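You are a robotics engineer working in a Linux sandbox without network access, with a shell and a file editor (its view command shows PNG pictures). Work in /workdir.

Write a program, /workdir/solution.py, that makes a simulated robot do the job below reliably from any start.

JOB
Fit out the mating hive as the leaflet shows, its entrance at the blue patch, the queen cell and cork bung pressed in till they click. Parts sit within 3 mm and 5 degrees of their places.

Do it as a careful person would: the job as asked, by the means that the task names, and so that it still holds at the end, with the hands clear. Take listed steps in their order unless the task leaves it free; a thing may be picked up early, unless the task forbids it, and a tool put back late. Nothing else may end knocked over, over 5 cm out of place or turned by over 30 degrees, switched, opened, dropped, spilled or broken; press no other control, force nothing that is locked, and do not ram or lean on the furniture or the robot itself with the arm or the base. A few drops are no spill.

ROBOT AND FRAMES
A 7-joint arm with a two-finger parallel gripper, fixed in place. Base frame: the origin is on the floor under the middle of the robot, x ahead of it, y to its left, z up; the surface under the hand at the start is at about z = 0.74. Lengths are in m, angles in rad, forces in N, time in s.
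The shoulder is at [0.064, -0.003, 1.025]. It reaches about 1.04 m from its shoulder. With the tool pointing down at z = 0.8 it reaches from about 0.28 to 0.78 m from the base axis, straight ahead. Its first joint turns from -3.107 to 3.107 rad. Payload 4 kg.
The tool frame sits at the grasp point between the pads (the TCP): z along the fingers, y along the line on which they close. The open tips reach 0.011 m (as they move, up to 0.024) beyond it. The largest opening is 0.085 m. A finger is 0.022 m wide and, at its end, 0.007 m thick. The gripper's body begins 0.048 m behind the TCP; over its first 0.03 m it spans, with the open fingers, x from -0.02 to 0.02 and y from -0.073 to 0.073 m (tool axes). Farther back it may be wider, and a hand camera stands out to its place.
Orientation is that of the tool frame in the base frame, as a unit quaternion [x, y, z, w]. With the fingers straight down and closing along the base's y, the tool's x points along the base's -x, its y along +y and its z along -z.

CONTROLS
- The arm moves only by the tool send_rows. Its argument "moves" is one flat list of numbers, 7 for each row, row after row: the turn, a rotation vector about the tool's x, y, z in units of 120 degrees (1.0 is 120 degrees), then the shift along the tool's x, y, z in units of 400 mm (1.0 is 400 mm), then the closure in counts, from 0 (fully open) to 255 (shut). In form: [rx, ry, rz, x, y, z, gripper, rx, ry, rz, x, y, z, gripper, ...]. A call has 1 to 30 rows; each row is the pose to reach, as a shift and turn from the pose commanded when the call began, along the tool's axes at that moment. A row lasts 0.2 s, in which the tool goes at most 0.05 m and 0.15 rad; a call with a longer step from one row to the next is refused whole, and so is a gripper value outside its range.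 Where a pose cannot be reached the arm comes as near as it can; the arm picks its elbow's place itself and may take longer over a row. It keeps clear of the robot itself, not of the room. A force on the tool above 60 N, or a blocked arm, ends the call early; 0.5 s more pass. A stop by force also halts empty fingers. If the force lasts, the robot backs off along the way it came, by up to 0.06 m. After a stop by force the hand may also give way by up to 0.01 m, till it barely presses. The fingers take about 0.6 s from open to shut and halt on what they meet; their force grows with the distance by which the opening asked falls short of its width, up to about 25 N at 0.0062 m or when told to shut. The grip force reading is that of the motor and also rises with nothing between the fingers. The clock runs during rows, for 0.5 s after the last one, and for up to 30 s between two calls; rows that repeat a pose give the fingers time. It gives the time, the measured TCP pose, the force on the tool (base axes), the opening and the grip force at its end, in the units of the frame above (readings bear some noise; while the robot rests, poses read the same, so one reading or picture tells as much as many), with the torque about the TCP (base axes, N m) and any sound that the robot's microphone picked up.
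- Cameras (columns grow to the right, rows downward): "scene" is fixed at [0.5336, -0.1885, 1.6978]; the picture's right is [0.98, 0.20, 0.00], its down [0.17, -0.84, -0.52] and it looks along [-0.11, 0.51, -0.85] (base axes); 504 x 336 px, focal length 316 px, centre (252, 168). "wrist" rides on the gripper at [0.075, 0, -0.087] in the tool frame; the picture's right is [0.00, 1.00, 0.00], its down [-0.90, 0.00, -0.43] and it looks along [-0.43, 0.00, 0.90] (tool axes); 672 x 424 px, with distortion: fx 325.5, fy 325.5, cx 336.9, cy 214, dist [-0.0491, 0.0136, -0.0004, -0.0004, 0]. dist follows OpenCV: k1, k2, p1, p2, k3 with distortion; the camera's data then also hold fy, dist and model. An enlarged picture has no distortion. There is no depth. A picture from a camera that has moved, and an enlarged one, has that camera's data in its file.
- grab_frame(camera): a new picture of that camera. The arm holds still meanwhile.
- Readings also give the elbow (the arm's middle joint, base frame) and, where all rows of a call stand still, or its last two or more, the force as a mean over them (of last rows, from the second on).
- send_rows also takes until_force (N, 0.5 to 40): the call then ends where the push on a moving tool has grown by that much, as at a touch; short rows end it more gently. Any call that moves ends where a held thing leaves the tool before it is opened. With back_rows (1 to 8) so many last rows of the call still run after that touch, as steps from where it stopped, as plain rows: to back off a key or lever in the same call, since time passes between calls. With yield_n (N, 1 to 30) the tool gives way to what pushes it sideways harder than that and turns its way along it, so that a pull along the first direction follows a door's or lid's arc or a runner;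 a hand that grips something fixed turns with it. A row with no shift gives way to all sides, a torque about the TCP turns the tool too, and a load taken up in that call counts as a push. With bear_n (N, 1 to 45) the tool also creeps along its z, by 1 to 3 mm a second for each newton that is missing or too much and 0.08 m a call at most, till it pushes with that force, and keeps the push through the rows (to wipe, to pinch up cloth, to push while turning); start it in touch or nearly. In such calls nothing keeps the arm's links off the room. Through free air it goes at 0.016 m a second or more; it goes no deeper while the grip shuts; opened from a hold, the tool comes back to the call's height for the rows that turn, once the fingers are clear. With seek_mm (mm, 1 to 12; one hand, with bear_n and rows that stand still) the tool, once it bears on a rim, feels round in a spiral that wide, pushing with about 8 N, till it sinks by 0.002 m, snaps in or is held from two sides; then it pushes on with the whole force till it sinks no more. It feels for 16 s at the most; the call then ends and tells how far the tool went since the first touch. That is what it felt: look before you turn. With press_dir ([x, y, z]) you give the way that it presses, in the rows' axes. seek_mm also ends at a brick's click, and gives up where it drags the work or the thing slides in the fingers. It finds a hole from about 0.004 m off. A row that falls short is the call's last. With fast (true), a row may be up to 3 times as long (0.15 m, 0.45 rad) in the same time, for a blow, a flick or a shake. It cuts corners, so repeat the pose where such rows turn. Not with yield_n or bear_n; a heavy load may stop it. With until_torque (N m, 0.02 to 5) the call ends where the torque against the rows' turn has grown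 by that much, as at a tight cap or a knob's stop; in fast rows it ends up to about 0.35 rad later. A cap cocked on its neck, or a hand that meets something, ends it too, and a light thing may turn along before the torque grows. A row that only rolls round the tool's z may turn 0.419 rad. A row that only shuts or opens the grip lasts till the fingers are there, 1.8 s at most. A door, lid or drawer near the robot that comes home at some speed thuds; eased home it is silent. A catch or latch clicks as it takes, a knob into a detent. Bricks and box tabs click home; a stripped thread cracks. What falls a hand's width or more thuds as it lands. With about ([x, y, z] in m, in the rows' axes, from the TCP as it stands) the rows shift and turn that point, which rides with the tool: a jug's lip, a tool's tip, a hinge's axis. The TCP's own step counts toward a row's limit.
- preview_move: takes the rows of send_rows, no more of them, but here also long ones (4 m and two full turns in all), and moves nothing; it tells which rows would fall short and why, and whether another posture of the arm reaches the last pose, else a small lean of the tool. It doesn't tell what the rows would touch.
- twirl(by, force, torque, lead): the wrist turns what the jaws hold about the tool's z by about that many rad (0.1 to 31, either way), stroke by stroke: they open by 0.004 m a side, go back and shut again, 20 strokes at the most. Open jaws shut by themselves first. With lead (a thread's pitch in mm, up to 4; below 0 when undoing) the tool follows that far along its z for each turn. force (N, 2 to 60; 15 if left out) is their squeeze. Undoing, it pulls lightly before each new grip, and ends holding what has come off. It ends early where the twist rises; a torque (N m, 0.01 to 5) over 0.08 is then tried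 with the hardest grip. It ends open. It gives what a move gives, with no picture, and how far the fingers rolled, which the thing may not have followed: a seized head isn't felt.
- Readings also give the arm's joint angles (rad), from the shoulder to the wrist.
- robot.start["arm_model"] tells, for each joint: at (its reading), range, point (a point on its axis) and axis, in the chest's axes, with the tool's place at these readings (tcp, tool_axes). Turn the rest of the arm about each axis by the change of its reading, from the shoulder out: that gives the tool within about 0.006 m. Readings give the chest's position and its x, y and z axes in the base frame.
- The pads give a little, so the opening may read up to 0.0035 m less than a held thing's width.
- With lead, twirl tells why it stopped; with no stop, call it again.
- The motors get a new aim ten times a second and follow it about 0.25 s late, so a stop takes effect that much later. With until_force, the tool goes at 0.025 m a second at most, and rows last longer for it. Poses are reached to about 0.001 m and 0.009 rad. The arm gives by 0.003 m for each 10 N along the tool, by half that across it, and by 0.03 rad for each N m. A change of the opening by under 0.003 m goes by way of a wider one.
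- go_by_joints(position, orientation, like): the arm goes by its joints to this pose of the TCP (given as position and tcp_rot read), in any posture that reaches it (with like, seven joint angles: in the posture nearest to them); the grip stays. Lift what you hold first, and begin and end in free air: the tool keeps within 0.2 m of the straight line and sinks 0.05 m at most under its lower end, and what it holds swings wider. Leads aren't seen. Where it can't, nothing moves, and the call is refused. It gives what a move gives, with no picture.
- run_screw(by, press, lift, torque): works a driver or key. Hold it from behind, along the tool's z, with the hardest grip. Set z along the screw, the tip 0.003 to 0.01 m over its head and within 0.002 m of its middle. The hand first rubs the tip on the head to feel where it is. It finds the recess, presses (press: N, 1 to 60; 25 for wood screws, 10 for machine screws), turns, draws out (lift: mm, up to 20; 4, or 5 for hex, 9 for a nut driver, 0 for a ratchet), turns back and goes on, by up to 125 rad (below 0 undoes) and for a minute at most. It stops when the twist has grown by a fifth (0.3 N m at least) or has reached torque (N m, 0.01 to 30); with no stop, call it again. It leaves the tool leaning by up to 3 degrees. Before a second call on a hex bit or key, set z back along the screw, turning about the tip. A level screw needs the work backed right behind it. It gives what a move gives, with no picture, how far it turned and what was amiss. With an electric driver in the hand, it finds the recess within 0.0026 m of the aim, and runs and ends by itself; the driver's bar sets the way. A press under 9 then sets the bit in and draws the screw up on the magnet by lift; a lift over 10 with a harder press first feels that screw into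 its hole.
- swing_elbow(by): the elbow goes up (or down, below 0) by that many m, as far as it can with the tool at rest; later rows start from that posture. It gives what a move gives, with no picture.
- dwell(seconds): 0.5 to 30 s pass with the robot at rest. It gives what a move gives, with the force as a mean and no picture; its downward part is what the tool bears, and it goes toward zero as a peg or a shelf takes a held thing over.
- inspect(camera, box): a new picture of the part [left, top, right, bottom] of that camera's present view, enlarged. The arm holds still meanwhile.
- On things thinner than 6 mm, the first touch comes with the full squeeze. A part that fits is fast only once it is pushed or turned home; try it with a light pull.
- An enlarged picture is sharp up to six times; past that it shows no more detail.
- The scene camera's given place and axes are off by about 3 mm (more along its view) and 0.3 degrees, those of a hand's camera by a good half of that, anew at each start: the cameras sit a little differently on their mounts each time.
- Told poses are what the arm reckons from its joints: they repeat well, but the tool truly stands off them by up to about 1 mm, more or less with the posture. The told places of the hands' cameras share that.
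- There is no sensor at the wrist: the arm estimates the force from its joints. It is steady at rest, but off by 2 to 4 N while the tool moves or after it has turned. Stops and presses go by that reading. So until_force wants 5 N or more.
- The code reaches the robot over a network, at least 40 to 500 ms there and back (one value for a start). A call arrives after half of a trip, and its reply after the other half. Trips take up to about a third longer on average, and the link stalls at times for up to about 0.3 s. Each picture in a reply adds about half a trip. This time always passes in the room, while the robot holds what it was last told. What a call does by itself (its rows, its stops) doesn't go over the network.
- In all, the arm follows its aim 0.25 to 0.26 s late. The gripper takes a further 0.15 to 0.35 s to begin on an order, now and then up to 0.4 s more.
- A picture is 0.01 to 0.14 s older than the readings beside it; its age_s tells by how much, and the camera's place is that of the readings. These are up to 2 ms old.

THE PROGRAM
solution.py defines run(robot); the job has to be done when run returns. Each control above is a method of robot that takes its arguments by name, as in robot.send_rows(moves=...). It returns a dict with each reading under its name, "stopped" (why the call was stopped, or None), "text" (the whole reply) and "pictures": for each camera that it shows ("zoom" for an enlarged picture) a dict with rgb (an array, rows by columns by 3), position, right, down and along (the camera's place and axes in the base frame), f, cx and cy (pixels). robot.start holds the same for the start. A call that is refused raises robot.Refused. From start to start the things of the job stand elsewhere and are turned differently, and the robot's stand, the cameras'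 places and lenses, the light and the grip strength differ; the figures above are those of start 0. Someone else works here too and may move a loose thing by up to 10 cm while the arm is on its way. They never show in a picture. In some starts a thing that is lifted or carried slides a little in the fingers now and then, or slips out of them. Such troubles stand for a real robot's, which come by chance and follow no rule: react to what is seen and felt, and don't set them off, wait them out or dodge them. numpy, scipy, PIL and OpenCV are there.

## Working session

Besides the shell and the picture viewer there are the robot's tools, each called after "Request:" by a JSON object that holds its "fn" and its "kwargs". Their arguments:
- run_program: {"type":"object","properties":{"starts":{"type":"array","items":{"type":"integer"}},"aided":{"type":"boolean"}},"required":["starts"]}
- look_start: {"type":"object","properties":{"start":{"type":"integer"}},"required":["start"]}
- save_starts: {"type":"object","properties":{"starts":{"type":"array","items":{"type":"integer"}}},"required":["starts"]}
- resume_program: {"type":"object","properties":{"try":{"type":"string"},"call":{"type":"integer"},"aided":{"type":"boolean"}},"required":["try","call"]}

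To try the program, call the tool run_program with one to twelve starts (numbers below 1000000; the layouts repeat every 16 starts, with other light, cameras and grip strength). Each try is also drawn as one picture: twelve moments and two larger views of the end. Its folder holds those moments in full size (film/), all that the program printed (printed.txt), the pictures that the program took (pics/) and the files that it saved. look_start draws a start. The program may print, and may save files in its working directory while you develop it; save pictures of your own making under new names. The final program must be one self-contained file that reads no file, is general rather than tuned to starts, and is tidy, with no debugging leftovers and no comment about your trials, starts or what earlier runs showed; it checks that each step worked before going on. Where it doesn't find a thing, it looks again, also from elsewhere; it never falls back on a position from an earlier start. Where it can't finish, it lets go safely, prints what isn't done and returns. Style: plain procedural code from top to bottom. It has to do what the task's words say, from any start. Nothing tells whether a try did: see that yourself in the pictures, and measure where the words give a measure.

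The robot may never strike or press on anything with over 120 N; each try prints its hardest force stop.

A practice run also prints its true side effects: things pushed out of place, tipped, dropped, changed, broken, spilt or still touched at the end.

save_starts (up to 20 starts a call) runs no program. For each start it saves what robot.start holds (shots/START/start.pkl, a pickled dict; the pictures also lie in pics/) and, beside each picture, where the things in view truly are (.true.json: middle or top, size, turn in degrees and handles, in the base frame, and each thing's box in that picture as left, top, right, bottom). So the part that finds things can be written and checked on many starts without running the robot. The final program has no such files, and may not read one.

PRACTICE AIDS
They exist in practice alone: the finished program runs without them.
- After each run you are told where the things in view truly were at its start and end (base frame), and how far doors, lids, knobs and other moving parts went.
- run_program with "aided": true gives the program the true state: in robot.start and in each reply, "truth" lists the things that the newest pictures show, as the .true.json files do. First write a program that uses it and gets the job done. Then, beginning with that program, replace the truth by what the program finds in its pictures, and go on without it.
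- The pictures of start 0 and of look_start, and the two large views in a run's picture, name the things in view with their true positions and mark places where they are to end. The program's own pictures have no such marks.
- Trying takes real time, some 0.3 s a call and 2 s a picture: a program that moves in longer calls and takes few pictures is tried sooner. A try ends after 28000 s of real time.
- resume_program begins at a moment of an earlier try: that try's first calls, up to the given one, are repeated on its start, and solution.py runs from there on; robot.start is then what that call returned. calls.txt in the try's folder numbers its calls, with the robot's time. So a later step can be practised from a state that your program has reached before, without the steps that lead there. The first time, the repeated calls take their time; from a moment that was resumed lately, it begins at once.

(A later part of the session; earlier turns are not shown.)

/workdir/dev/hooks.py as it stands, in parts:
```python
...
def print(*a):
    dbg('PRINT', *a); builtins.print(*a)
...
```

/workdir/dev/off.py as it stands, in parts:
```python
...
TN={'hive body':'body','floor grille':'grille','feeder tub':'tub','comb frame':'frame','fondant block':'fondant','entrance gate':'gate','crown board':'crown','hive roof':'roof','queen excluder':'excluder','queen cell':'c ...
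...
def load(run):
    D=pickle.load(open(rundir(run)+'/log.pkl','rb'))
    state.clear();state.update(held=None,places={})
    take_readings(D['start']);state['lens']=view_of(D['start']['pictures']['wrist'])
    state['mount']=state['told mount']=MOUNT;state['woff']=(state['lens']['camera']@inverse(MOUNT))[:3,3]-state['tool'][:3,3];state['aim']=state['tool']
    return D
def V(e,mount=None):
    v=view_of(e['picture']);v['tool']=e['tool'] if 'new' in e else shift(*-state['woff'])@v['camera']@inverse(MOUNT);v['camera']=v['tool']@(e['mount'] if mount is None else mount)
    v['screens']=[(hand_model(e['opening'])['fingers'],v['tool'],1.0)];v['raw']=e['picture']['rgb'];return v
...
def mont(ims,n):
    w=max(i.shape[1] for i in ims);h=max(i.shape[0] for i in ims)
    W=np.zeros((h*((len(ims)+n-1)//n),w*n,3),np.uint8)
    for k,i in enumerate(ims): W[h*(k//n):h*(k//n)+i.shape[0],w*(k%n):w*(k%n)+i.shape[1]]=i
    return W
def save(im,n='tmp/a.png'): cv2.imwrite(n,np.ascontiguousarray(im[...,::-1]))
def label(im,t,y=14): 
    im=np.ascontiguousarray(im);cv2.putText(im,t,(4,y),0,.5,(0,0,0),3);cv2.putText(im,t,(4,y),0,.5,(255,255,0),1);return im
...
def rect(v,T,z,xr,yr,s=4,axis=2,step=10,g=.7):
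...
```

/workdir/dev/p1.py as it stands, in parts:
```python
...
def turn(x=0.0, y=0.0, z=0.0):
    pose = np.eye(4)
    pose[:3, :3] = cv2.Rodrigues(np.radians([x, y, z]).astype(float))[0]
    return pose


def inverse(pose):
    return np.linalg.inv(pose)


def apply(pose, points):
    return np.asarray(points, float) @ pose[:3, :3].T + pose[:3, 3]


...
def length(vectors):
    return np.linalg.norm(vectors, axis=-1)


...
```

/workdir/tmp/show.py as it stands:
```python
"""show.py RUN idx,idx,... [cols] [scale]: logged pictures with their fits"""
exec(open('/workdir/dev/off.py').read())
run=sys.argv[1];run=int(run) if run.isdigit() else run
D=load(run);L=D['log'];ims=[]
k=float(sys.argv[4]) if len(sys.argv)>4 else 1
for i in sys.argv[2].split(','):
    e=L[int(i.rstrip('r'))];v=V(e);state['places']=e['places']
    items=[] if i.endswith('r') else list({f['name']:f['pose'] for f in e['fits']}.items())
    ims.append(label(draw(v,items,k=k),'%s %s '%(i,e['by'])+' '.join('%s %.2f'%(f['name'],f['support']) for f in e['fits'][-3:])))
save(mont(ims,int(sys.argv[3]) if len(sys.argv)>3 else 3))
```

View /workdir/runs/014_start34/film.png

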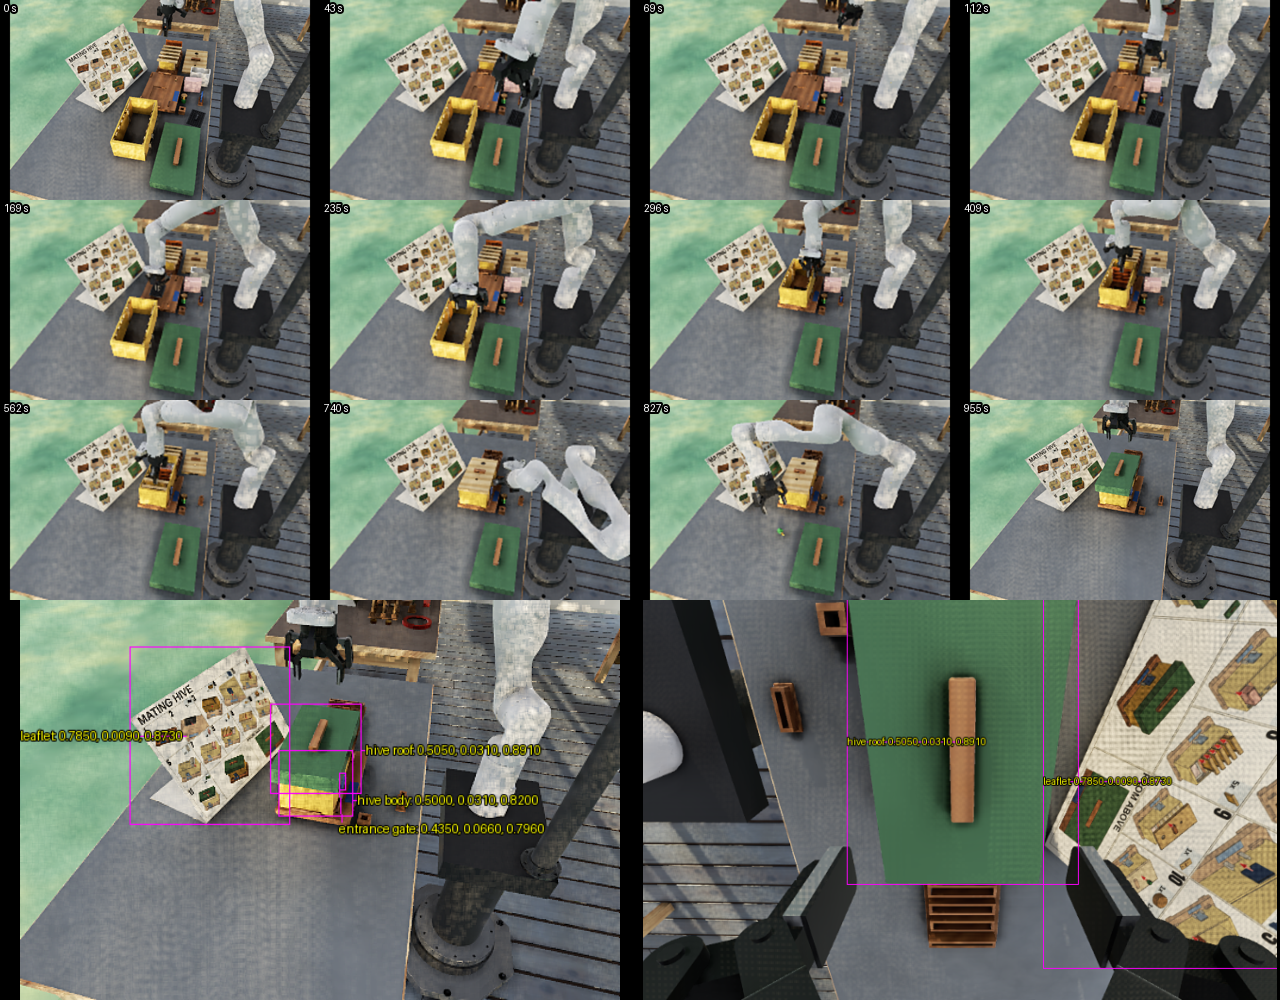

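```bash
cd /workdir; cut -c1-210 runs/014_start34/dev.txt | grep -v -e " down None" -e " shut " -e "lifted None" -e "wide" -e "frame" | sed 's/np.float64//g; s/stopped in row .*changed by/touch/' | sed -n '13,200p'
```

```text
[66 132s p21] confirm cell [((0.74), '[363.3  68.9 778.1] [175.41 -40.22  -0.03]'), ((0.42), '[363.5  68.9 740. ] [ 0.01  0.02 64.29]')]
[69 137s p22] confirm block [((0.89), '[360.7 144.5 740. ] [ 0.   -0.   89.89]'), ((0.88), '[360.7 144.4 740. ] [ -0.01  -0.02 -90.1 ]')]
[69 137s p22] PLAN grille {'pose': '[ 0.  0. 30.] [180.   0.   0.]', 'width': 8, 'cost': (2.5194870769285993), 'name': 'grille', 'source': '[285.6 167.4 739.3] [-0.01  0.02 80.41]', 'target': '[504.3 
[76 147s p24]  seen grille [-0.9  0.4  0.6] [-0.15 -0.15 -0.08] 0.65 joints [ 66.  30.  39. 137. -45.  26.  92.]
[84 159s p25]  in hand grille [ 0.1  0.1 -0.2] [ 0.16 -0.13  0.01] [0.75, 0.72, 0.68]
[84 159s p25]  base floor [0.3 1.  0.4] [-0.    0.    0.05] 0.82 joints [ 35.  40.  41. 105. -35.  48. 114.]
[89 165s p25]  inserted touch 0 [-0.   0.7 -4.6] [-0.17  0.3   0.04] [-1.   0.6 -1.1] False
[91 166s p26]  in hand grille [0.3 0.  0.4] [ 0.12 -1.37  0.05] [0.75, 0.73, 0.64]
[95 170s p27]  in hand grille [-0.1 -0.  -0.3] [-0.16  0.11 -0.01] [0.73, 0.7, 0.65]
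[95 170s p27]  base floor [-0.3  0.1 -0. ] [-0. -0.  0.] 0.9 joints [ 36.  41.  41. 105. -33.  47. 112.]
[100 176s p27]  inserted touch 0 [-0.   0.2 -5.4] [-0.13  0.34  0.1 ] [ 0.1 -1.3  2.2] False
[102 178s p28]  in hand grille [0.5 0.2 0.9] [ 0.52 -0.41 -0.04] [0.71, 0.69, 0.64]
[106 181s p29]  in hand grille [-0.5 -0.2 -0.8] [-0.45  0.29 -0.02] [0.77, 0.74, 0.7]
[106 181s p29]  base floor [-0. -0.  0.] [-0.   -0.    0.02] 0.88 joints [ 36.  40.  40. 105. -32.  47. 110.]
[112 189s p29]  inserted touch 0 [-1.8  2.6 -3.6] [-0.63  0.23  0.19] [-0.2  0.9  2.3] False
[114 191s p30]  in hand grille [ 0.2 -0.5  0.5] [-1.4   0.12 -0.03] [0.69, 0.57, 0.55]
[119 196s p31]  in hand grille [-0.2  0.1 -0.4] [-0.06 -0.06  0.06] [0.73, 0.69, 0.64]
[119 196s p31]  base floor [-0.  -0.  -0.1] [-0.   -0.   -0.03] 0.91 joints [ 34.  41.  39. 103. -31.  49. 110.]
[124 202s p31]  inserted touch 0 [ 1.9 -0.8 -5.3] [-0.15  0.49  0.15] [ 0.6 -0.1  0.7] False
[126 203s p32]  in hand grille [ 0.2 -0.   0.4] [-0.14 -0.4   0.15] [0.7, 0.67, 0.63]
[130 207s p33]  in hand grille [-0.2  0.1 -0.4] [ 0.25  0.13 -0.07] [0.75, 0.72, 0.67]
[130 207s p33]  base floor [ 0.1  0.  -0. ] [-0.   -0.    0.03] 0.9 joints [ 34.  41.  38. 103. -30.  49. 109.]
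[136 215s p33]  inserted touch 0 [-1.5 -0.2  0.2] [-0.04  0.11  0.1 ] [0.4 0.5 0.5] False
[143 224s p34] SEATED grille [ 0.2 -1.2  1. ] [-0.2   0.52 -0.05] [0.59, 0.56] (1.0, (1.0))
[143 224s p34] PLAN body {'pose': '[ -0.  -62.   94.5] [  0. 180.   0.]', 'width': 12, 'cost': (2.8479614927465295), 'name': 'body', 'source': '[537.  319.5 739.6] [ -0.02   0.   -87.04]', 'target': '
[150 241s p36]  seen body [ 0.6 -0.2  0.5] [ 0.76 -0.23 -1.52] 0.05 joints [ 59.  41.  38.  86. -28.  62.  78.]
[150 241s p36] FIND AGAIN body [537.  319.5 739.6] [ -0.02   0.   -87.04]
[153 245s p37] confirm body [((0.07), '[501.6 326.7 739.9] [-0.12 -0.09 85.61]'), ((0.05), '[561.2 330.8 739.9] [ -0.1    0.06 115.16]')]
[159 252s p39] confirm body [((0.63), '[614.6 324.3 739.5] [ -0.05  -0.01 -88.89]'), ((0.52), '[614.2 353.1 740.1] [ -0.04  -0.01 -88.93]')]
[159 252s p39] PLAN body {'pose': '[ -0.  -62.   94.5] [  0. 180.   0.]', 'width': 12, 'cost': (2.9097454000513094), 'name': 'body', 'source': '[614.6 324.3 739.5] [ -0.05  -0.01 -88.89]', 'target': '
[166 268s p41]  seen body [-0.1  0.3  0.4] [ 0.06  0.02 -0.03] 0.65 joints [ 52.  50.  40.  69. -31.  72.  78.]
[174 282s p42]  in hand body [-1.2 -0.5 -0.1] [-0.44  0.24  0.08] [0.68, 0.65, 0.6]
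[174 282s p42]  base floor [ 0.3 -0.1 -0.1] [-0.   -0.   -0.01] 0.92 joints [ 38.  26.  47. 112. -24.  52. 111.]
[181 292s p42]  inserted touch 0 [ 0.  -0.3  0.2] [-0.05  0.09  0.06] [-0.2 -1.3 -2.9] False
[188 300s p43] SEATED body [ 0.4  0.4 -0.5] [ 0.27 -0.03 -0.16] [0.59, 0.53] (0.9015151515151515, (0.66))
[188 300s p43] PLAN gate {'pose': '[-0.  14.5 55.1] [118.71 118.71 -16.68]', 'width': 44, 'cost': (28.098074462933205), 'name': 'gate', 'source': '[274.9  44.4 745. ] [  0.     0.01 -90.05]', 'target'
[195 310s p45]  seen gate [-0.5  0.1  0.3] [-0.06  0.02 -0.01] 0.9 joints [ 53.  37.  65. 130. -37.  57.  38.]
[204 328s p46]  in hand gate [0.1 0.5 1.1] [-1.75 -0.04  0.04] [0.69, 0.7, 0.67]
[204 328s p46]  base body [-0.   0.6  0.1] [ 0.04  0.02 -0.12] 0.66 joints [  68.   67.  125.  128.  -65.   95. -111.]
[207 331s p47]  in hand gate [-0.  -0.  -0.2] [0.26 0.03 0.  ] [0.75, 0.73, 0.64]
[207 331s p47]  base body [ 0.2 -0.2  0.2] [-0.02  0.   -0.07] 0.68 joints [  65.   74.  115.  133.  -75.   92. -108.]
[213 339s p47]  inserted touch 0 [-0.9  0.  -6.1] [ 0.15  0.06 -0.11] [-3.4 -2.1 -1.9] False
[215 340s p48]  in hand gate [0.1 0.1 0.3] [-0.41 -0.17  0.02] [0.51, 0.5, 0.45]
[219 346s p49]  in hand gate [-0.1 -0.1  0. ] [-0.19  0.12 -0.01] [0.79, 0.77, 0.72]
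[219 346s p49]  base body [ 0.   1.5 -0.2] [0.03 0.01 0.22] 0.68 joints [  67.   67.  124.  125.  -64.   96. -113.]
[222 350s p50]  in hand gate [-0.  -0.1 -0.3] [ 0.45  0.05 -0.01] [0.78, 0.76, 0.71]
[222 350s p50]  base body [ 0.2 -0.1  0.1] [-0.01  0.   -0.04] 0.7 joints [  65.   74.  114.  133.  -75.   92. -108.]
[229 360s p50]  inserted touch 0 [ 1.2 -0.2 -1.9] [-0.12  0.38  0.22] [-5.4 -0.8  1.3] False
[236 368s p51] SEATED gate [ 0.1 -0.1  0.2] [ 0.22 -0.01  0.02] [0.81, 0.78] (0.9315789473684211, (0.95))
[236 368s p51] PLAN excluder {'pose': '[-0.   0.  98.5] [127.28 127.28   0.  ]', 'width': 4, 'cost': (2.8465172294761616), 'name': 'excluder', 'source': '[ 504.4 -369.5  747.6] [  2.41   2.43 -90.02]'
[243 380s p53]  seen excluder [0.6 0.1 0.3] [ 0.23 -0.05 -0.09] 0.49 joints [-15.  58.  63.  68. -50.  84.  72.]
[251 394s p54]  in hand excluder [ 0.1 -0.4  0.9] [-0.21 -0.09  0.08] [0.6, 0.56, 0.49]
[251 394s p54]  base body [-0.2 -1.2 -0.4] [-0.02 -0.01  0.1 ] 0.67 joints [ 41.  40.  80.  92. -40.  81.  42.]
[258 408s p54]  inserted touch 0 [-0.1 -0.1 -0.7] [ 0.03 -0.    0.03] [-2.5 -0.3  0.5] False
[265 416s p55] SEATED excluder [0.8 0.  0.5] [ 0.01 -0.73 -0.06] [0.62, 0.57] (1.0, (0.99))
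[265 416s p55] PLAN tub {'pose': '[-0.   0.  99.9] [127.28 127.28   0.  ]', 'width': 50, 'cost': (63.79101239176068), 'name': 'tub', 'source': '[ 302.6 -105.   740.1] [ -0.11   0.04 -88.95]', 'target'
[272 426s p57]  seen tub [-0.3 -0.1 -0.2] [-0.15  0.02  0.06] 0.8 joints [ 35.  28.  79. 135. -39.  47.  74.]
[280 438s p58]  in hand tub [ 0.1 -0.2 -0.2] [ 0.02 -0.12  0.12] [0.78, 0.74, 0.69]
[280 438s p58]  base body [ 0.1 -0.2  0.2] [-0.04  0.01  0.04] 0.68 joints [ 36.  39.  78.  91. -39.  82.  45.]
[287 451s p58]  inserted None 21 [  0.3  -0.  -21.1] [-0.   -0.08  0.03] [0.5 0.2 0.5] False
[294 459s p59] SEATED tub [-0.  -0.4 -0.2] [-0.36 -0.01  0.04] [0.74, 0.69] (0.7336956521739131, (0.92))
[294 459s p59] PLAN fondant {'pose': '[-0.  0. 89.] [127.28 127.28   0.  ]', 'width': 36, 'cost': (75.47691708182244), 'name': 'fondant', 'source': '[333.2 -34.9 740. ] [ -0.01  -0.01 -84.09]', 'targe
[301 468s p61]  seen fondant [-0.2  0.2  0.1] [-0.19  0.01  0.04] 0.71 joints [ 48.  31.  78. 134. -44.  47.  66.]
[309 480s p62]  in hand fondant [ 0.2 -0.   0.1] [ 0.01 -0.17  0.08] [0.61, 0.56, 0.52]
[309 480s p62]  base tub [-0.2 -0.2  0. ] [ 0.   -0.    0.01] 0.66 joints [ 36.  39.  76.  92. -39.  80.  45.]
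[316 492s p62]  inserted None 26 [  0.4  -0.3 -25.9] [ 0.18 -0.02 -0.13] [-0.5  0.5 -3.5] False
[323 500s p63] SEATED fondant [-0.7  0.   0.3] [-0.13 -0.09  0.09] [0.58, 0.53] (0.8434343434343434, (0.99))
[338 522s p66]  base body [0.3 0.3 0. ] [-0.06  0.01 -0.14] 0.61 joints [ 58.  47.  75.  97. -47.  75.  27.]
[344 528s p66]  inserted None 9 [ 0.3 -0.5 -9.2] [-0.14 -0.14  0.16] [-0.2 -0.3 -0.5] False
[366 558s p70]  base body [-1.9  0.1 -0.3] [-0.03  0.    0.03] 0.66 joints [ 54.  46.  75.  98. -46.  74.  31.]
[372 566s p70]  inserted None 3 [ 0.1  0.2 -2.8] [ 0.27 -0.04  0.07] [ 0.3 -1.2 -0.1] False
[394 597s p74]  base body [ 0.  -0.2 -0.1] [-0.03 -0.   -0.03] 0.65 joints [ 51.  45.  74.  99. -46.  73.  35.]
[400 604s p74]  inserted None 5 [ 0.1 -0.5 -5.1] [ 0.23 -0.14  0.02] [ 0.2 -0.5 -0.6] False
[422 636s p78]  base body [-0.3 -0.  -0. ] [-0.01  0.01  0.06] 0.67 joints [ 47.  45.  75. 100. -46.  73.  39.]
[428 643s p78]  inserted None 4 [ 0.1 -0.3 -4.4] [ 0.04 -0.08  0.18] [ 0.3 -0.2  0. ] False
[450 674s p82]  base body [ 0.2 -0.5  0.2] [-0.01  0.02 -0.05] 0.72 joints [ 43.  44.  74. 100. -45.  72.  43.]
[456 681s p82]  inserted None 6 [ 0.2 -0.2 -5.8] [ 0.12 -0.1   0.01] [-0.3 -0.1 -0.2] False
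[463 689s p83] PLAN crown {'pose': '[10.   0.  37.8] [127.28 127.28   0.  ]', 'width': 20, 'cost': (1.096510744663084), 'name': 'crown', 'source': '[ 345.6 -311.5  740.2] [ -0.02   0.   -88.33]', 'tar
[470 699s p85]  seen crown [ 0.4  0.2 -0.1] [-0.12 -0.    0.06] 0.87 joints [-12.  48.  59. 109. -52.  54.  98.]
[478 712s p86]  in hand crown [-0.1 -0.2 -0.4] [-0.11  0.01  0.  ] [0.83, 0.8, 0.74]
[478 712s p86]  base body [-0.  0.  0.] [-0. -0.  0.] 0.0 joints [ 46.  43.  75.  98. -43.  74.  39.]
[484 720s p86]  inserted touch 0 [ 0.4 -0.3 -0.4] [ 0.09 -0.3  -0.19] [ 0.1 -0.1  0.5] False
[491 728s p87] SEATED crown [0.  0.  0.4] [-0.01 -0.01  0.21] [0.91, 0.85] (0.8734939759036144, (0.83))
[491 728s p87] PLAN cell {'pose': '[14.5 -0.  12.4] [  73.21   -0.   -164.44]', 'width': 24, 'cost': (65.06935155638769), 'name': 'cell', 'source': '[363.3  68.9 778.1] [ -97.81 -151.1     0.07]', 'ta
[498 746s p89]  seen cell [ 1.4  0.2 -0.3] [-0.05  0.06 -0.05] 0.88 joints [103.  99. 101. 126. -58.  69. -45.]
[506 762s p90]  in hand cell [-0.2 -0.   0. ] [-0.02  0.25 -0.01] [0.82, 0.79, 0.75]
[508 766s p90]  set down [ 0.7  0.7 -1.1] [0.12 0.1  0.13] [ 0.6 -0.8  0.3]
[512 772s p90] FIND AGAIN cell [ 347.3 -285.8  752.4] [-31.4  -85.98 -31.24]
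[515 776s p91] confirm cell [((0.61), '[ 345.9 -286.1  752. ] [-103.99   37.99  104.02]'), ((0.35), '[ 344.2 -245.5  752. ] [ 97.08  45.94 -97.1 ]')]
[515 776s p91] PLAN cell {'pose': '[-16.1   0.   36.3] [127.28   0.   127.28]', 'width': 24, 'cost': (11.907232668358048), 'name': 'cell', 'source': '[ 345.9 -286.1  752. ] [-103.99   37.99  104.02]',
[522 791s p93]  seen cell [-0.3  0.  -0.7] [-0.05  0.06  0.  ] 0.81 joints [   3.   75.   97.  122.  -74.   88. -101.]
[531 809s p94]  in hand cell [-0.6  0.   0.4] [0.   0.16 0.  ] [0.76, 0.72, 0.68]
[533 813s p94]  set down [ 1.2  0.3 -0.6] [-0.04 -0.28  0.11] [0.1 0.  1.3]
[537 818s p94] FIND AGAIN cell [504.8 332.5 752.8] [ 31.55  86.21 -31.47]
[540 821s p95] confirm cell [((0.75), '[504.1 333.4 752. ] [ 31.41  85.96 -31.41]'), ((0.36), '[542.8 335.3 752. ] [ 99.59  43.19 -99.59]')]
[540 821s p95] PLAN cell {'pose': '[-15.3   0.   47.9] [158.93   0.    84.5 ]', 'width': 24, 'cost': (56.35806637817761), 'name': 'cell', 'source': '[504.1 333.4 752. ] [ 31.41  85.96 -31.41]', 'targe
[547 832s p97]  seen cell [-0.1 -0.5  0.9] [-0.03  0.06 -0.  ] 0.9 joints [ 35.  68.  45.  60. -63.  97. -31.]
[555 846s p98]  in hand cell [-0.3  0.   0.4] [ 0.01 -0.02  0.01] [0.85, 0.8, 0.74]
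[555 846s p98]  base crown [-1.  -0.5 -0.2] [-0.   -0.   -0.04] 0.68 joints [ 91.  38.  70. 141. -35. -15. -20.]
[562 856s p98]    >> send_rows ['heard: snap']
[562 856s p98]  inserted touch 0 [ 0.6  0.4 -0.5] [ 0.17 -0.11  0.01] [ 0.2 -0.3  0.1] True
[569 865s p99] SEATED cell [ 0.2 -0.2  0.4] [-0.02  0.04  0.  ] [0.8, 0.79] (0.974025974025974, (0.77))
[569 865s p99] PLAN bung {'pose': '[ 0.   0.  30.8] [180.   0.   0.]', 'width': 34, 'cost': (10.459839625150678), 'name': 'bung', 'source': '[366.6  37.8 740.1] [  0.     0.   179.98]', 'target': '[50
[576 878s p101]  seen bung [ 0.  -0.7  0.3] [-0.02  0.03 -0.02] 0.88 joints [  58.   63.   89.  133.  -70.   72. -109.]
[585 895s p102]  in hand bung [0.2 0.  0.5] [ 0.19 -0.15 -0.  ] [0.84, 0.79, 0.74]
[585 895s p102]  base crown [ 0.5 -0.1 -0. ] [-0.01 -0.    0.05] 0.75 joints [ 24.  32.  49.  98. -27.  63.  23.]
[590 901s p102]    >> send_rows ['heard: snap']
[591 902s p102]  inserted touch 0 [ 0.  -0.1 -1.2] [-0.07  0.01  0.25] [-0.6 -0.8  0.6] True
[598 910s p103] SEATED bung [-0.2 -0.1  0.8] [-0.05  0.02 -0.  ] [0.82, 0.81] (1.0, (0.84))
[598 910s p103] PLAN roof {'pose': '[ 0.   0.  67.8] [180.   0.   0.]', 'width': 20, 'cost': (2.522535718804901), 'name': 'roof', 'source': '[338.3 398.7 739.8] [-0.02  0.08 91.09]', 'target': '[504.7
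[605 920s p105]  seen roof [ 1.2 -0.1  0. ] [ 0.    0.17 -0.02] 0.86 joints [ 67.  38.  19.  96. -16.  49.  50.]
[613 934s p106]  in hand roof [ 0.3 -0.1 -0.6] [-0.07 -0.09  0.13] [0.87, 0.84, 0.75]
[613 934s p106]  base crown [0. 0. 0.] [ 0.  0. -0.] 0.0 joints [ 23.  23.  28.  92. -12.  67.  98.]
[620 945s p106]  inserted touch 0 [-0.2  0.2  0. ] [-0.05 -0.02  0.07] [ 0.1  0.5 -2.5] False
[627 953s p107] SEATED roof [ 0.8  0.7 -0. ] [ 0.11 -0.17 -0.1 ] [0.77, 0.72] (0.875, (0.56))
[628 955s p107] PRINT The hive is fitted out.
```

```bash
cd /workdir; python3 tmp/show.py 014_start32 22,23,54,55 2 1.2
```

```text
(no output)
```

View /workdir/tmp/a.png

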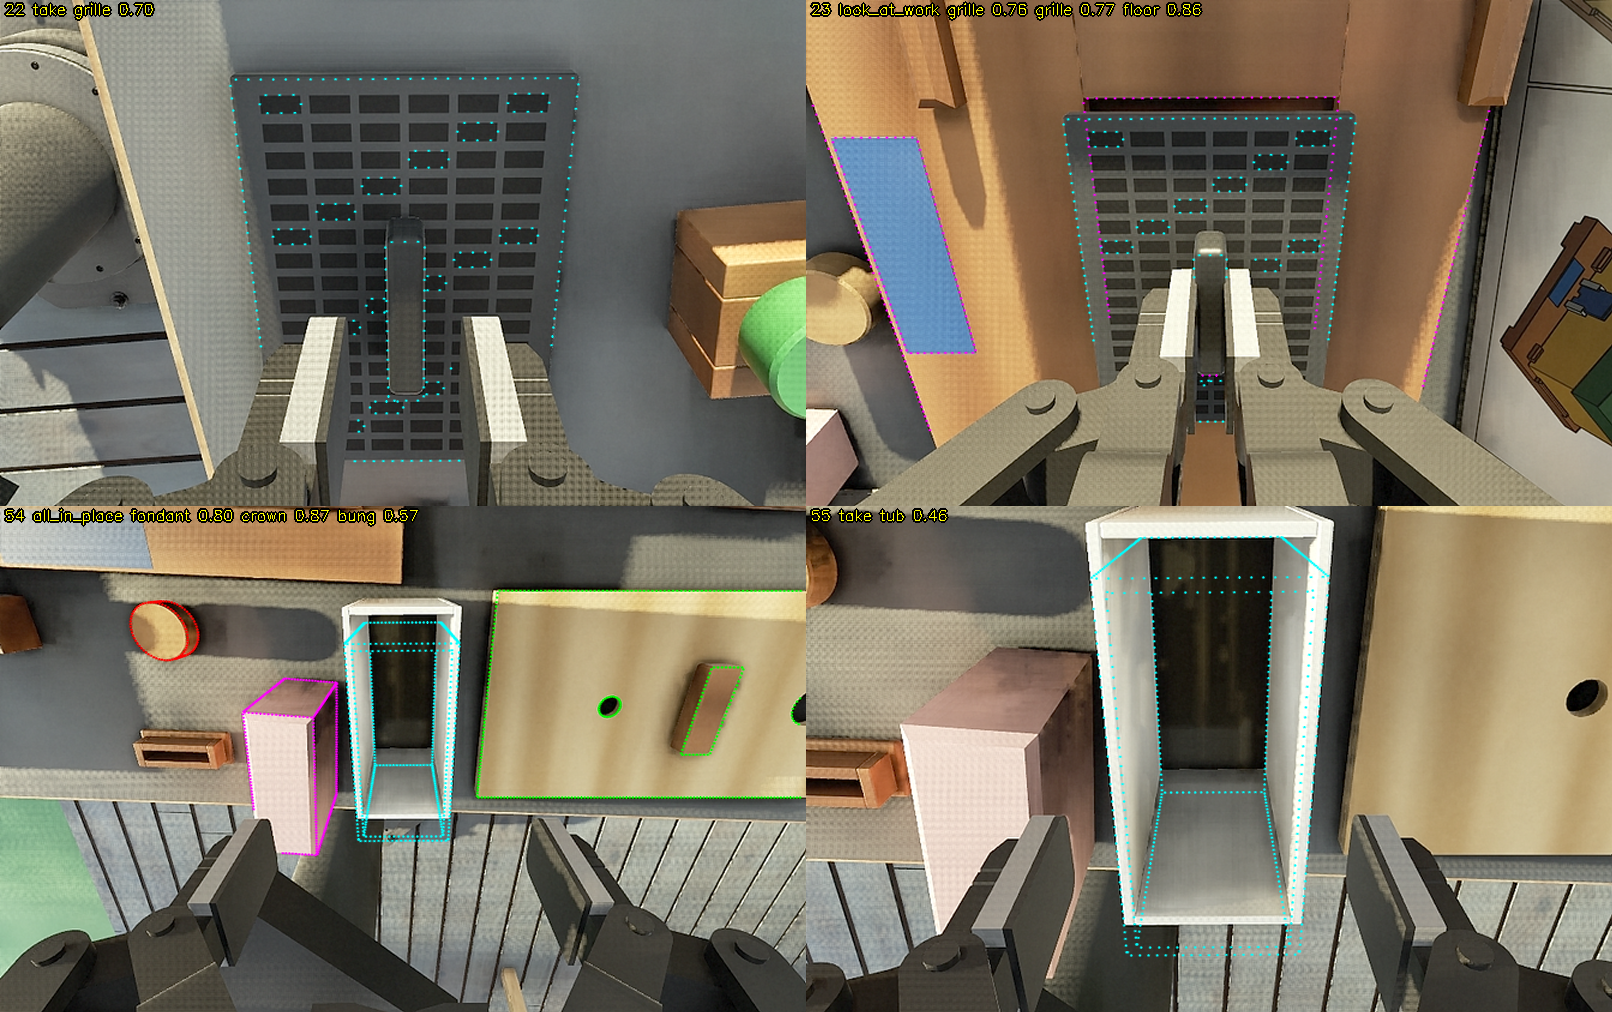

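```bash
cd /workdir; cat > tmp/moves.py <<'E'
"""moves.py RUN: when things truly changed place (from logged truth)"""
exec(open('/workdir/dev/off.py').read())
for run in sys.argv[1:]:
    D=load(run);last={};print(run)
    for i,e in enumerate(D['log']):
        for t in e['truth'] or []:
            n=TN.get(t['name'],t['name']);c=np.array(t['centre'])*1000
            if n=='frame': continue
            if n in last and length(c-last[n][1])>1.0 and not (e['held'] and e['held'][0]==n) and not last[n][2]:
                print('  ',n,'p%d->p%d'%(last[n][0],i),e['by'],last[n][1],'->',c,'yaw',last[n][3],t['yaw'],'tilt',t.get('tilt'))
            last[n]=(i,c,e['held'] and e['held'][0]==n,t['yaw'])
E
python3 tmp/moves.py 014_start32 014_start34; cat > tmp/t.py <<'E'
exec(open('/workdir/dev/off.py').read())
D=load('014_start32');L=D['log']
for t in L[81]['truth']: print(t)
E
python3 tmp/t.py
```

```text
014_start32
   tub p41->p42 look_at_work [410. 248. 786.] -> [421. 259. 786.] yaw -43.0 -42.0 tilt 0
   body p64->p65 sits_right [438. 480. 820.] -> [437. 481. 820.] yaw -45.0 -45.0 tilt 0
   roof p95->p96 confirm [ 51. 634. 769.] -> [162. 623. 769.] yaw -45.0 -45.0 tilt 0
014_start34
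   leaflet p19->p20 confirm [780.  11. 873.] -> [785.   9. 873.] yaw -106.0 -105.0 tilt 0
   body p35->p36 take [532. 320. 790.] -> [609. 325. 790.] yaw -87.0 -89.0 tilt 0
   body p66->p67 sits_right [501.  29. 820.] -> [501.  31. 820.] yaw -90.0 -90.0 tilt 0
   gate p66->p67 sits_right [435.  64. 796.] -> [435.  66. 796.] yaw 90.0 90.0 tilt 0
   excluder p66->p67 sits_right [506. -28. 818.] -> [506. -26. 818.] yaw -90.0 -90.0 tilt 0
{'name': 'hive body', 'centre': [0.437, 0.481, 0.82], 'size': [0.26, 0.146, 0.1], 'yaw': -45.0, 'tilt': 0, 'foot_top_z': [0.77, 0.87]}
{'name': 'floor grille', 'centre': [0.417, 0.51, 0.772], 'size': [0.1, 0.07, 0.017], 'yaw': -45.0, 'tilt': 0, 'foot_top_z': [0.764, 0.781]}
{'name': 'feeder tub', 'centre': [0.505, 0.419, 0.816], 'size': [0.05, 0.106, 0.092], 'yaw': -45.0, 'tilt': 0, 'foot_top_z': [0.77, 0.862]}
{'name': 'comb frame', 'centre': [0.37, 0.554, 0.828], 'size': [0.018, 0.122, 0.08], 'yaw': -45.0, 'tilt': 0, 'foot_top_z': [0.788, 0.868]}
{'name': 'fondant block', 'centre': [0.503, 0.417, 0.814], 'size': [0.036, 0.09, 0.08], 'yaw': -44.0, 'tilt': 0, 'foot_top_z': [0.774, 0.854]}
{'name': 'comb frame', 'centre': [0.394, 0.531, 0.828], 'size': [0.018, 0.122, 0.08], 'yaw': -45.0, 'tilt': 0, 'foot_top_z': [0.788, 0.868]}
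{'name': 'comb frame', 'centre': [0.417, 0.508, 0.828], 'size': [0.018, 0.122, 0.08], 'yaw': -45.0, 'tilt': 0, 'foot_top_z': [0.788, 0.868]}
{'name': 'comb frame', 'centre': [0.441, 0.485, 0.828], 'size': [0.018, 0.122, 0.08], 'yaw': -45.0, 'tilt': 0, 'foot_top_z': [0.788, 0.868]}
{'name': 'entrance gate', 'centre': [0.366, 0.458, 0.796], 'size': [0.044, 0.006, 0.052], 'yaw': -45.0, 'tilt': 0, 'foot_top_z': [0.77, 0.822]}
{'name': 'comb frame', 'centre': [0.464, 0.461, 0.828], 'size': [0.018, 0.122, 0.08], 'yaw': -45.0, 'tilt': 0, 'foot_top_z': [0.788, 0.868]}
{'name': 'crown board', 'centre': [0.551, 0.117, 0.753], 'size': [0.27, 0.146, 0.026], 'yaw': -43.0, 'tilt': 0, 'foot_top_z': [0.74, 0.766]}
{'name': 'hive roof', 'centre': [0.051, 0.634, 0.769], 'size': [0.286, 0.162, 0.058], 'yaw': -45.0, 'tilt': 0, 'foot_top_z': [0.74, 0.798]}
{'name': 'queen excluder', 'centre': [0.48, 0.443, 0.818], 'size': [0.004, 0.109, 0.096], 'yaw': -45.0, 'tilt': 0, 'foot_top_z': [0.77, 0.866]}
{'name': 'queen cell', 'centre': [0.258, 0.463, 0.762], 'size': [0.024, 0.024, 0.038], 'yaw': 45.0, 'tilt': 0, 'foot_top_z': [0.743, 0.781]}
{'name': 'cork bung', 'centre': [0.334, 0.386, 0.75], 'size': [0.034, 0.034, 0.02], 'yaw': 36.0, 'tilt': 0, 'foot_top_z': [0.74, 0.76]}
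{'name': 'leaflet', 'centre': [0.604, 0.614, 0.873], 'size': [0.42, 0.193, 0.265], 'yaw': -38.0, 'tilt': 0, 'foot_top_z': [0.74, 1.005]}
```

```bash
cd /workdir; python3 tmp/show.py 014_start32 67,68,69,81 2 1.3
```

```text
(no output)
```

View /workdir/tmp/a.png

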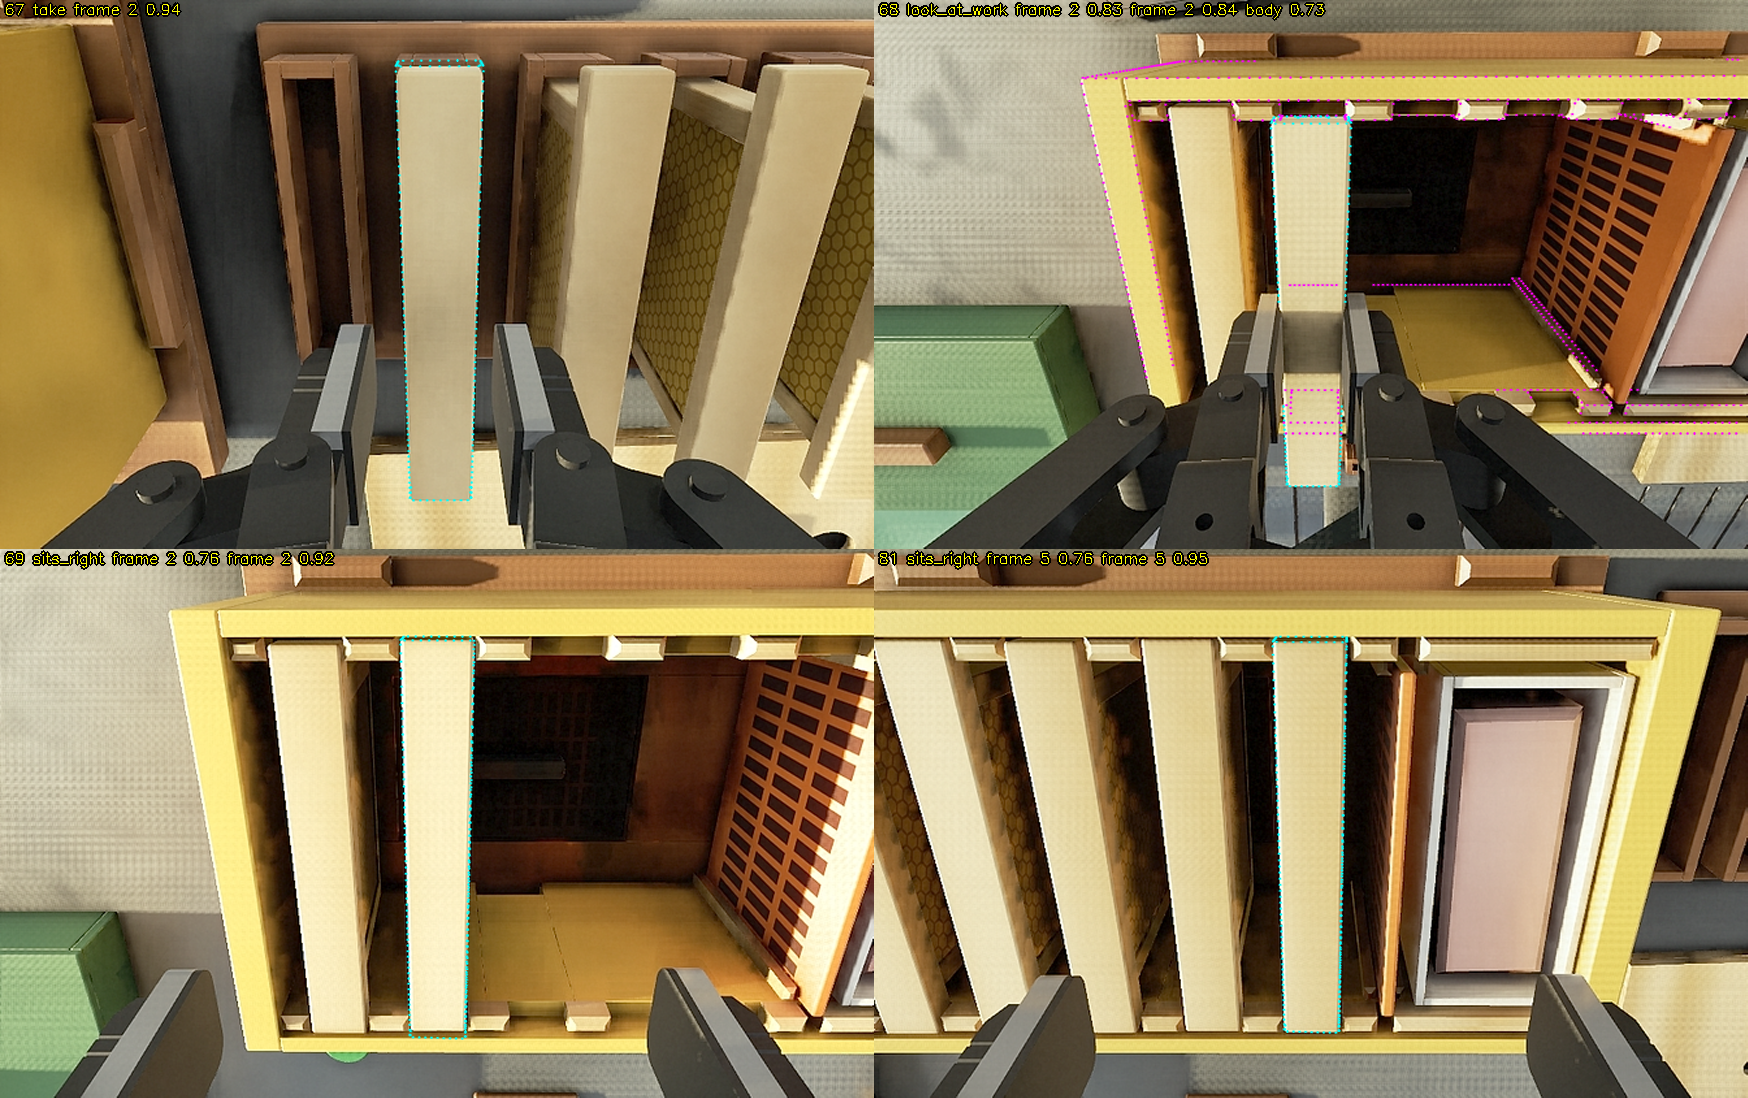

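```bash
cd /workdir; export OMP_NUM_THREADS=1 OPENBLAS_NUM_THREADS=1; cat > tmp/t.py <<'E'
exec(open('/workdir/dev/off.py').read())
ims=[]
for run,ids in (('014_start32',(18,22,23,39)),('014_start34',(19,24,25,34))):
    D=load(run);L=D['log']
    for i in ids:
        e=L[i];v=V(e);f=max([f for f in e['fits'] if f['name']=='grille'],key=lambda f:f['support'])
        p=f['pose']
        if apply(inverse(p),v['camera'][:3,3])[0]<0: p=p@turn(z=180)
        ims.append(label(rect(v,p,4,(-56,56),(-41,41),s=4,step=50),'%s %d eye %s'%(run[-2:],i,apply(inverse(p),v['camera'][:3,3]).round())))
save(mont(ims,4))
E
python3 tmp/t.py
```

```text
Traceback (most recent call last):
  File "/workdir/tmp/t.py", line 6, in <module>
    e=L[i];v=V(e);f=max([f for f in e['fits'] if f['name']=='grille'],key=lambda f:f['support'])
                    ~~~^^^^^^^^^^^^^^^^^^^^^^^^^^^^^^^^^^^^^^^^^^^^^^^^^^^^^^^^^^^^^^^^^^^^^^^^^
ValueError: max() iterable argument is empty
```

View /workdir/tmp/a.png

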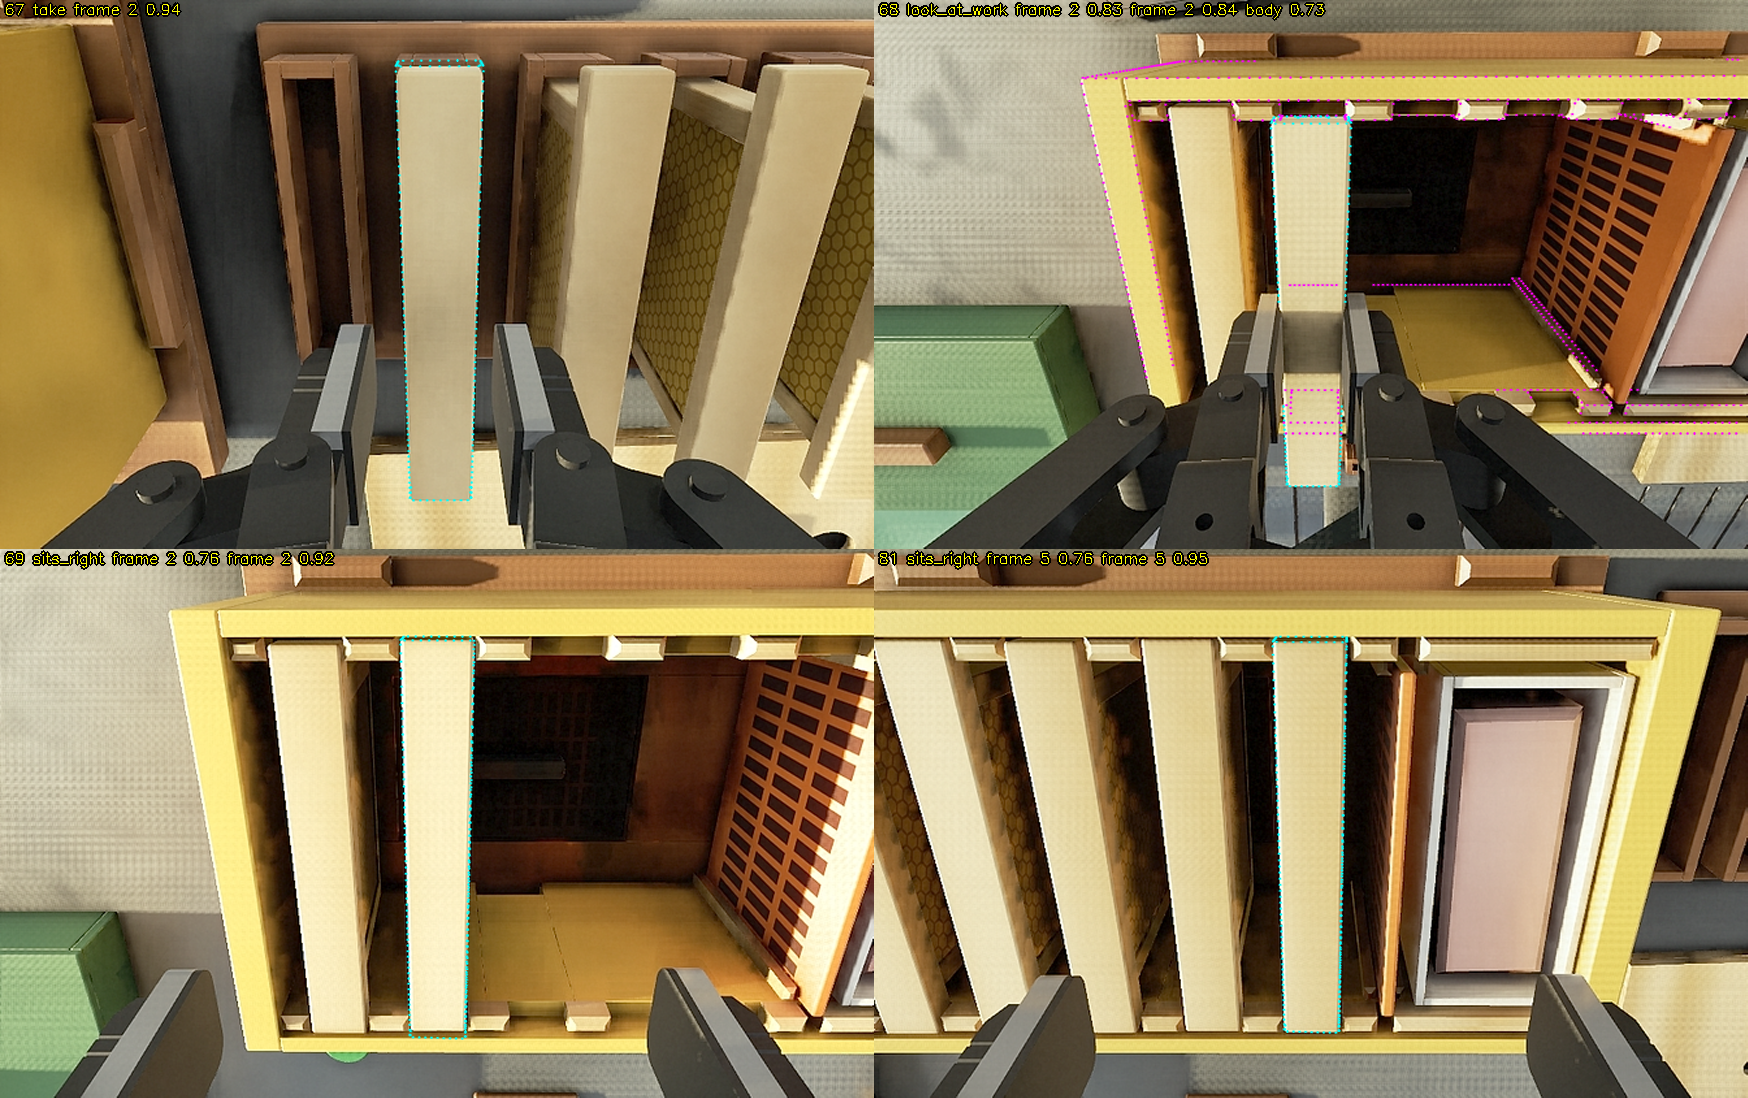

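```bash
cd /workdir; export OMP_NUM_THREADS=1 OPENBLAS_NUM_THREADS=1; sed -i 's/(19,24,25,34)/(24,25,34)/; s/(18,22,23,39)/(22,23,39)/; s/mont(ims,4)/mont(ims,3)/' tmp/t.py; rm tmp/a.png; python3 tmp/t.py
```

```text
(no output)
```

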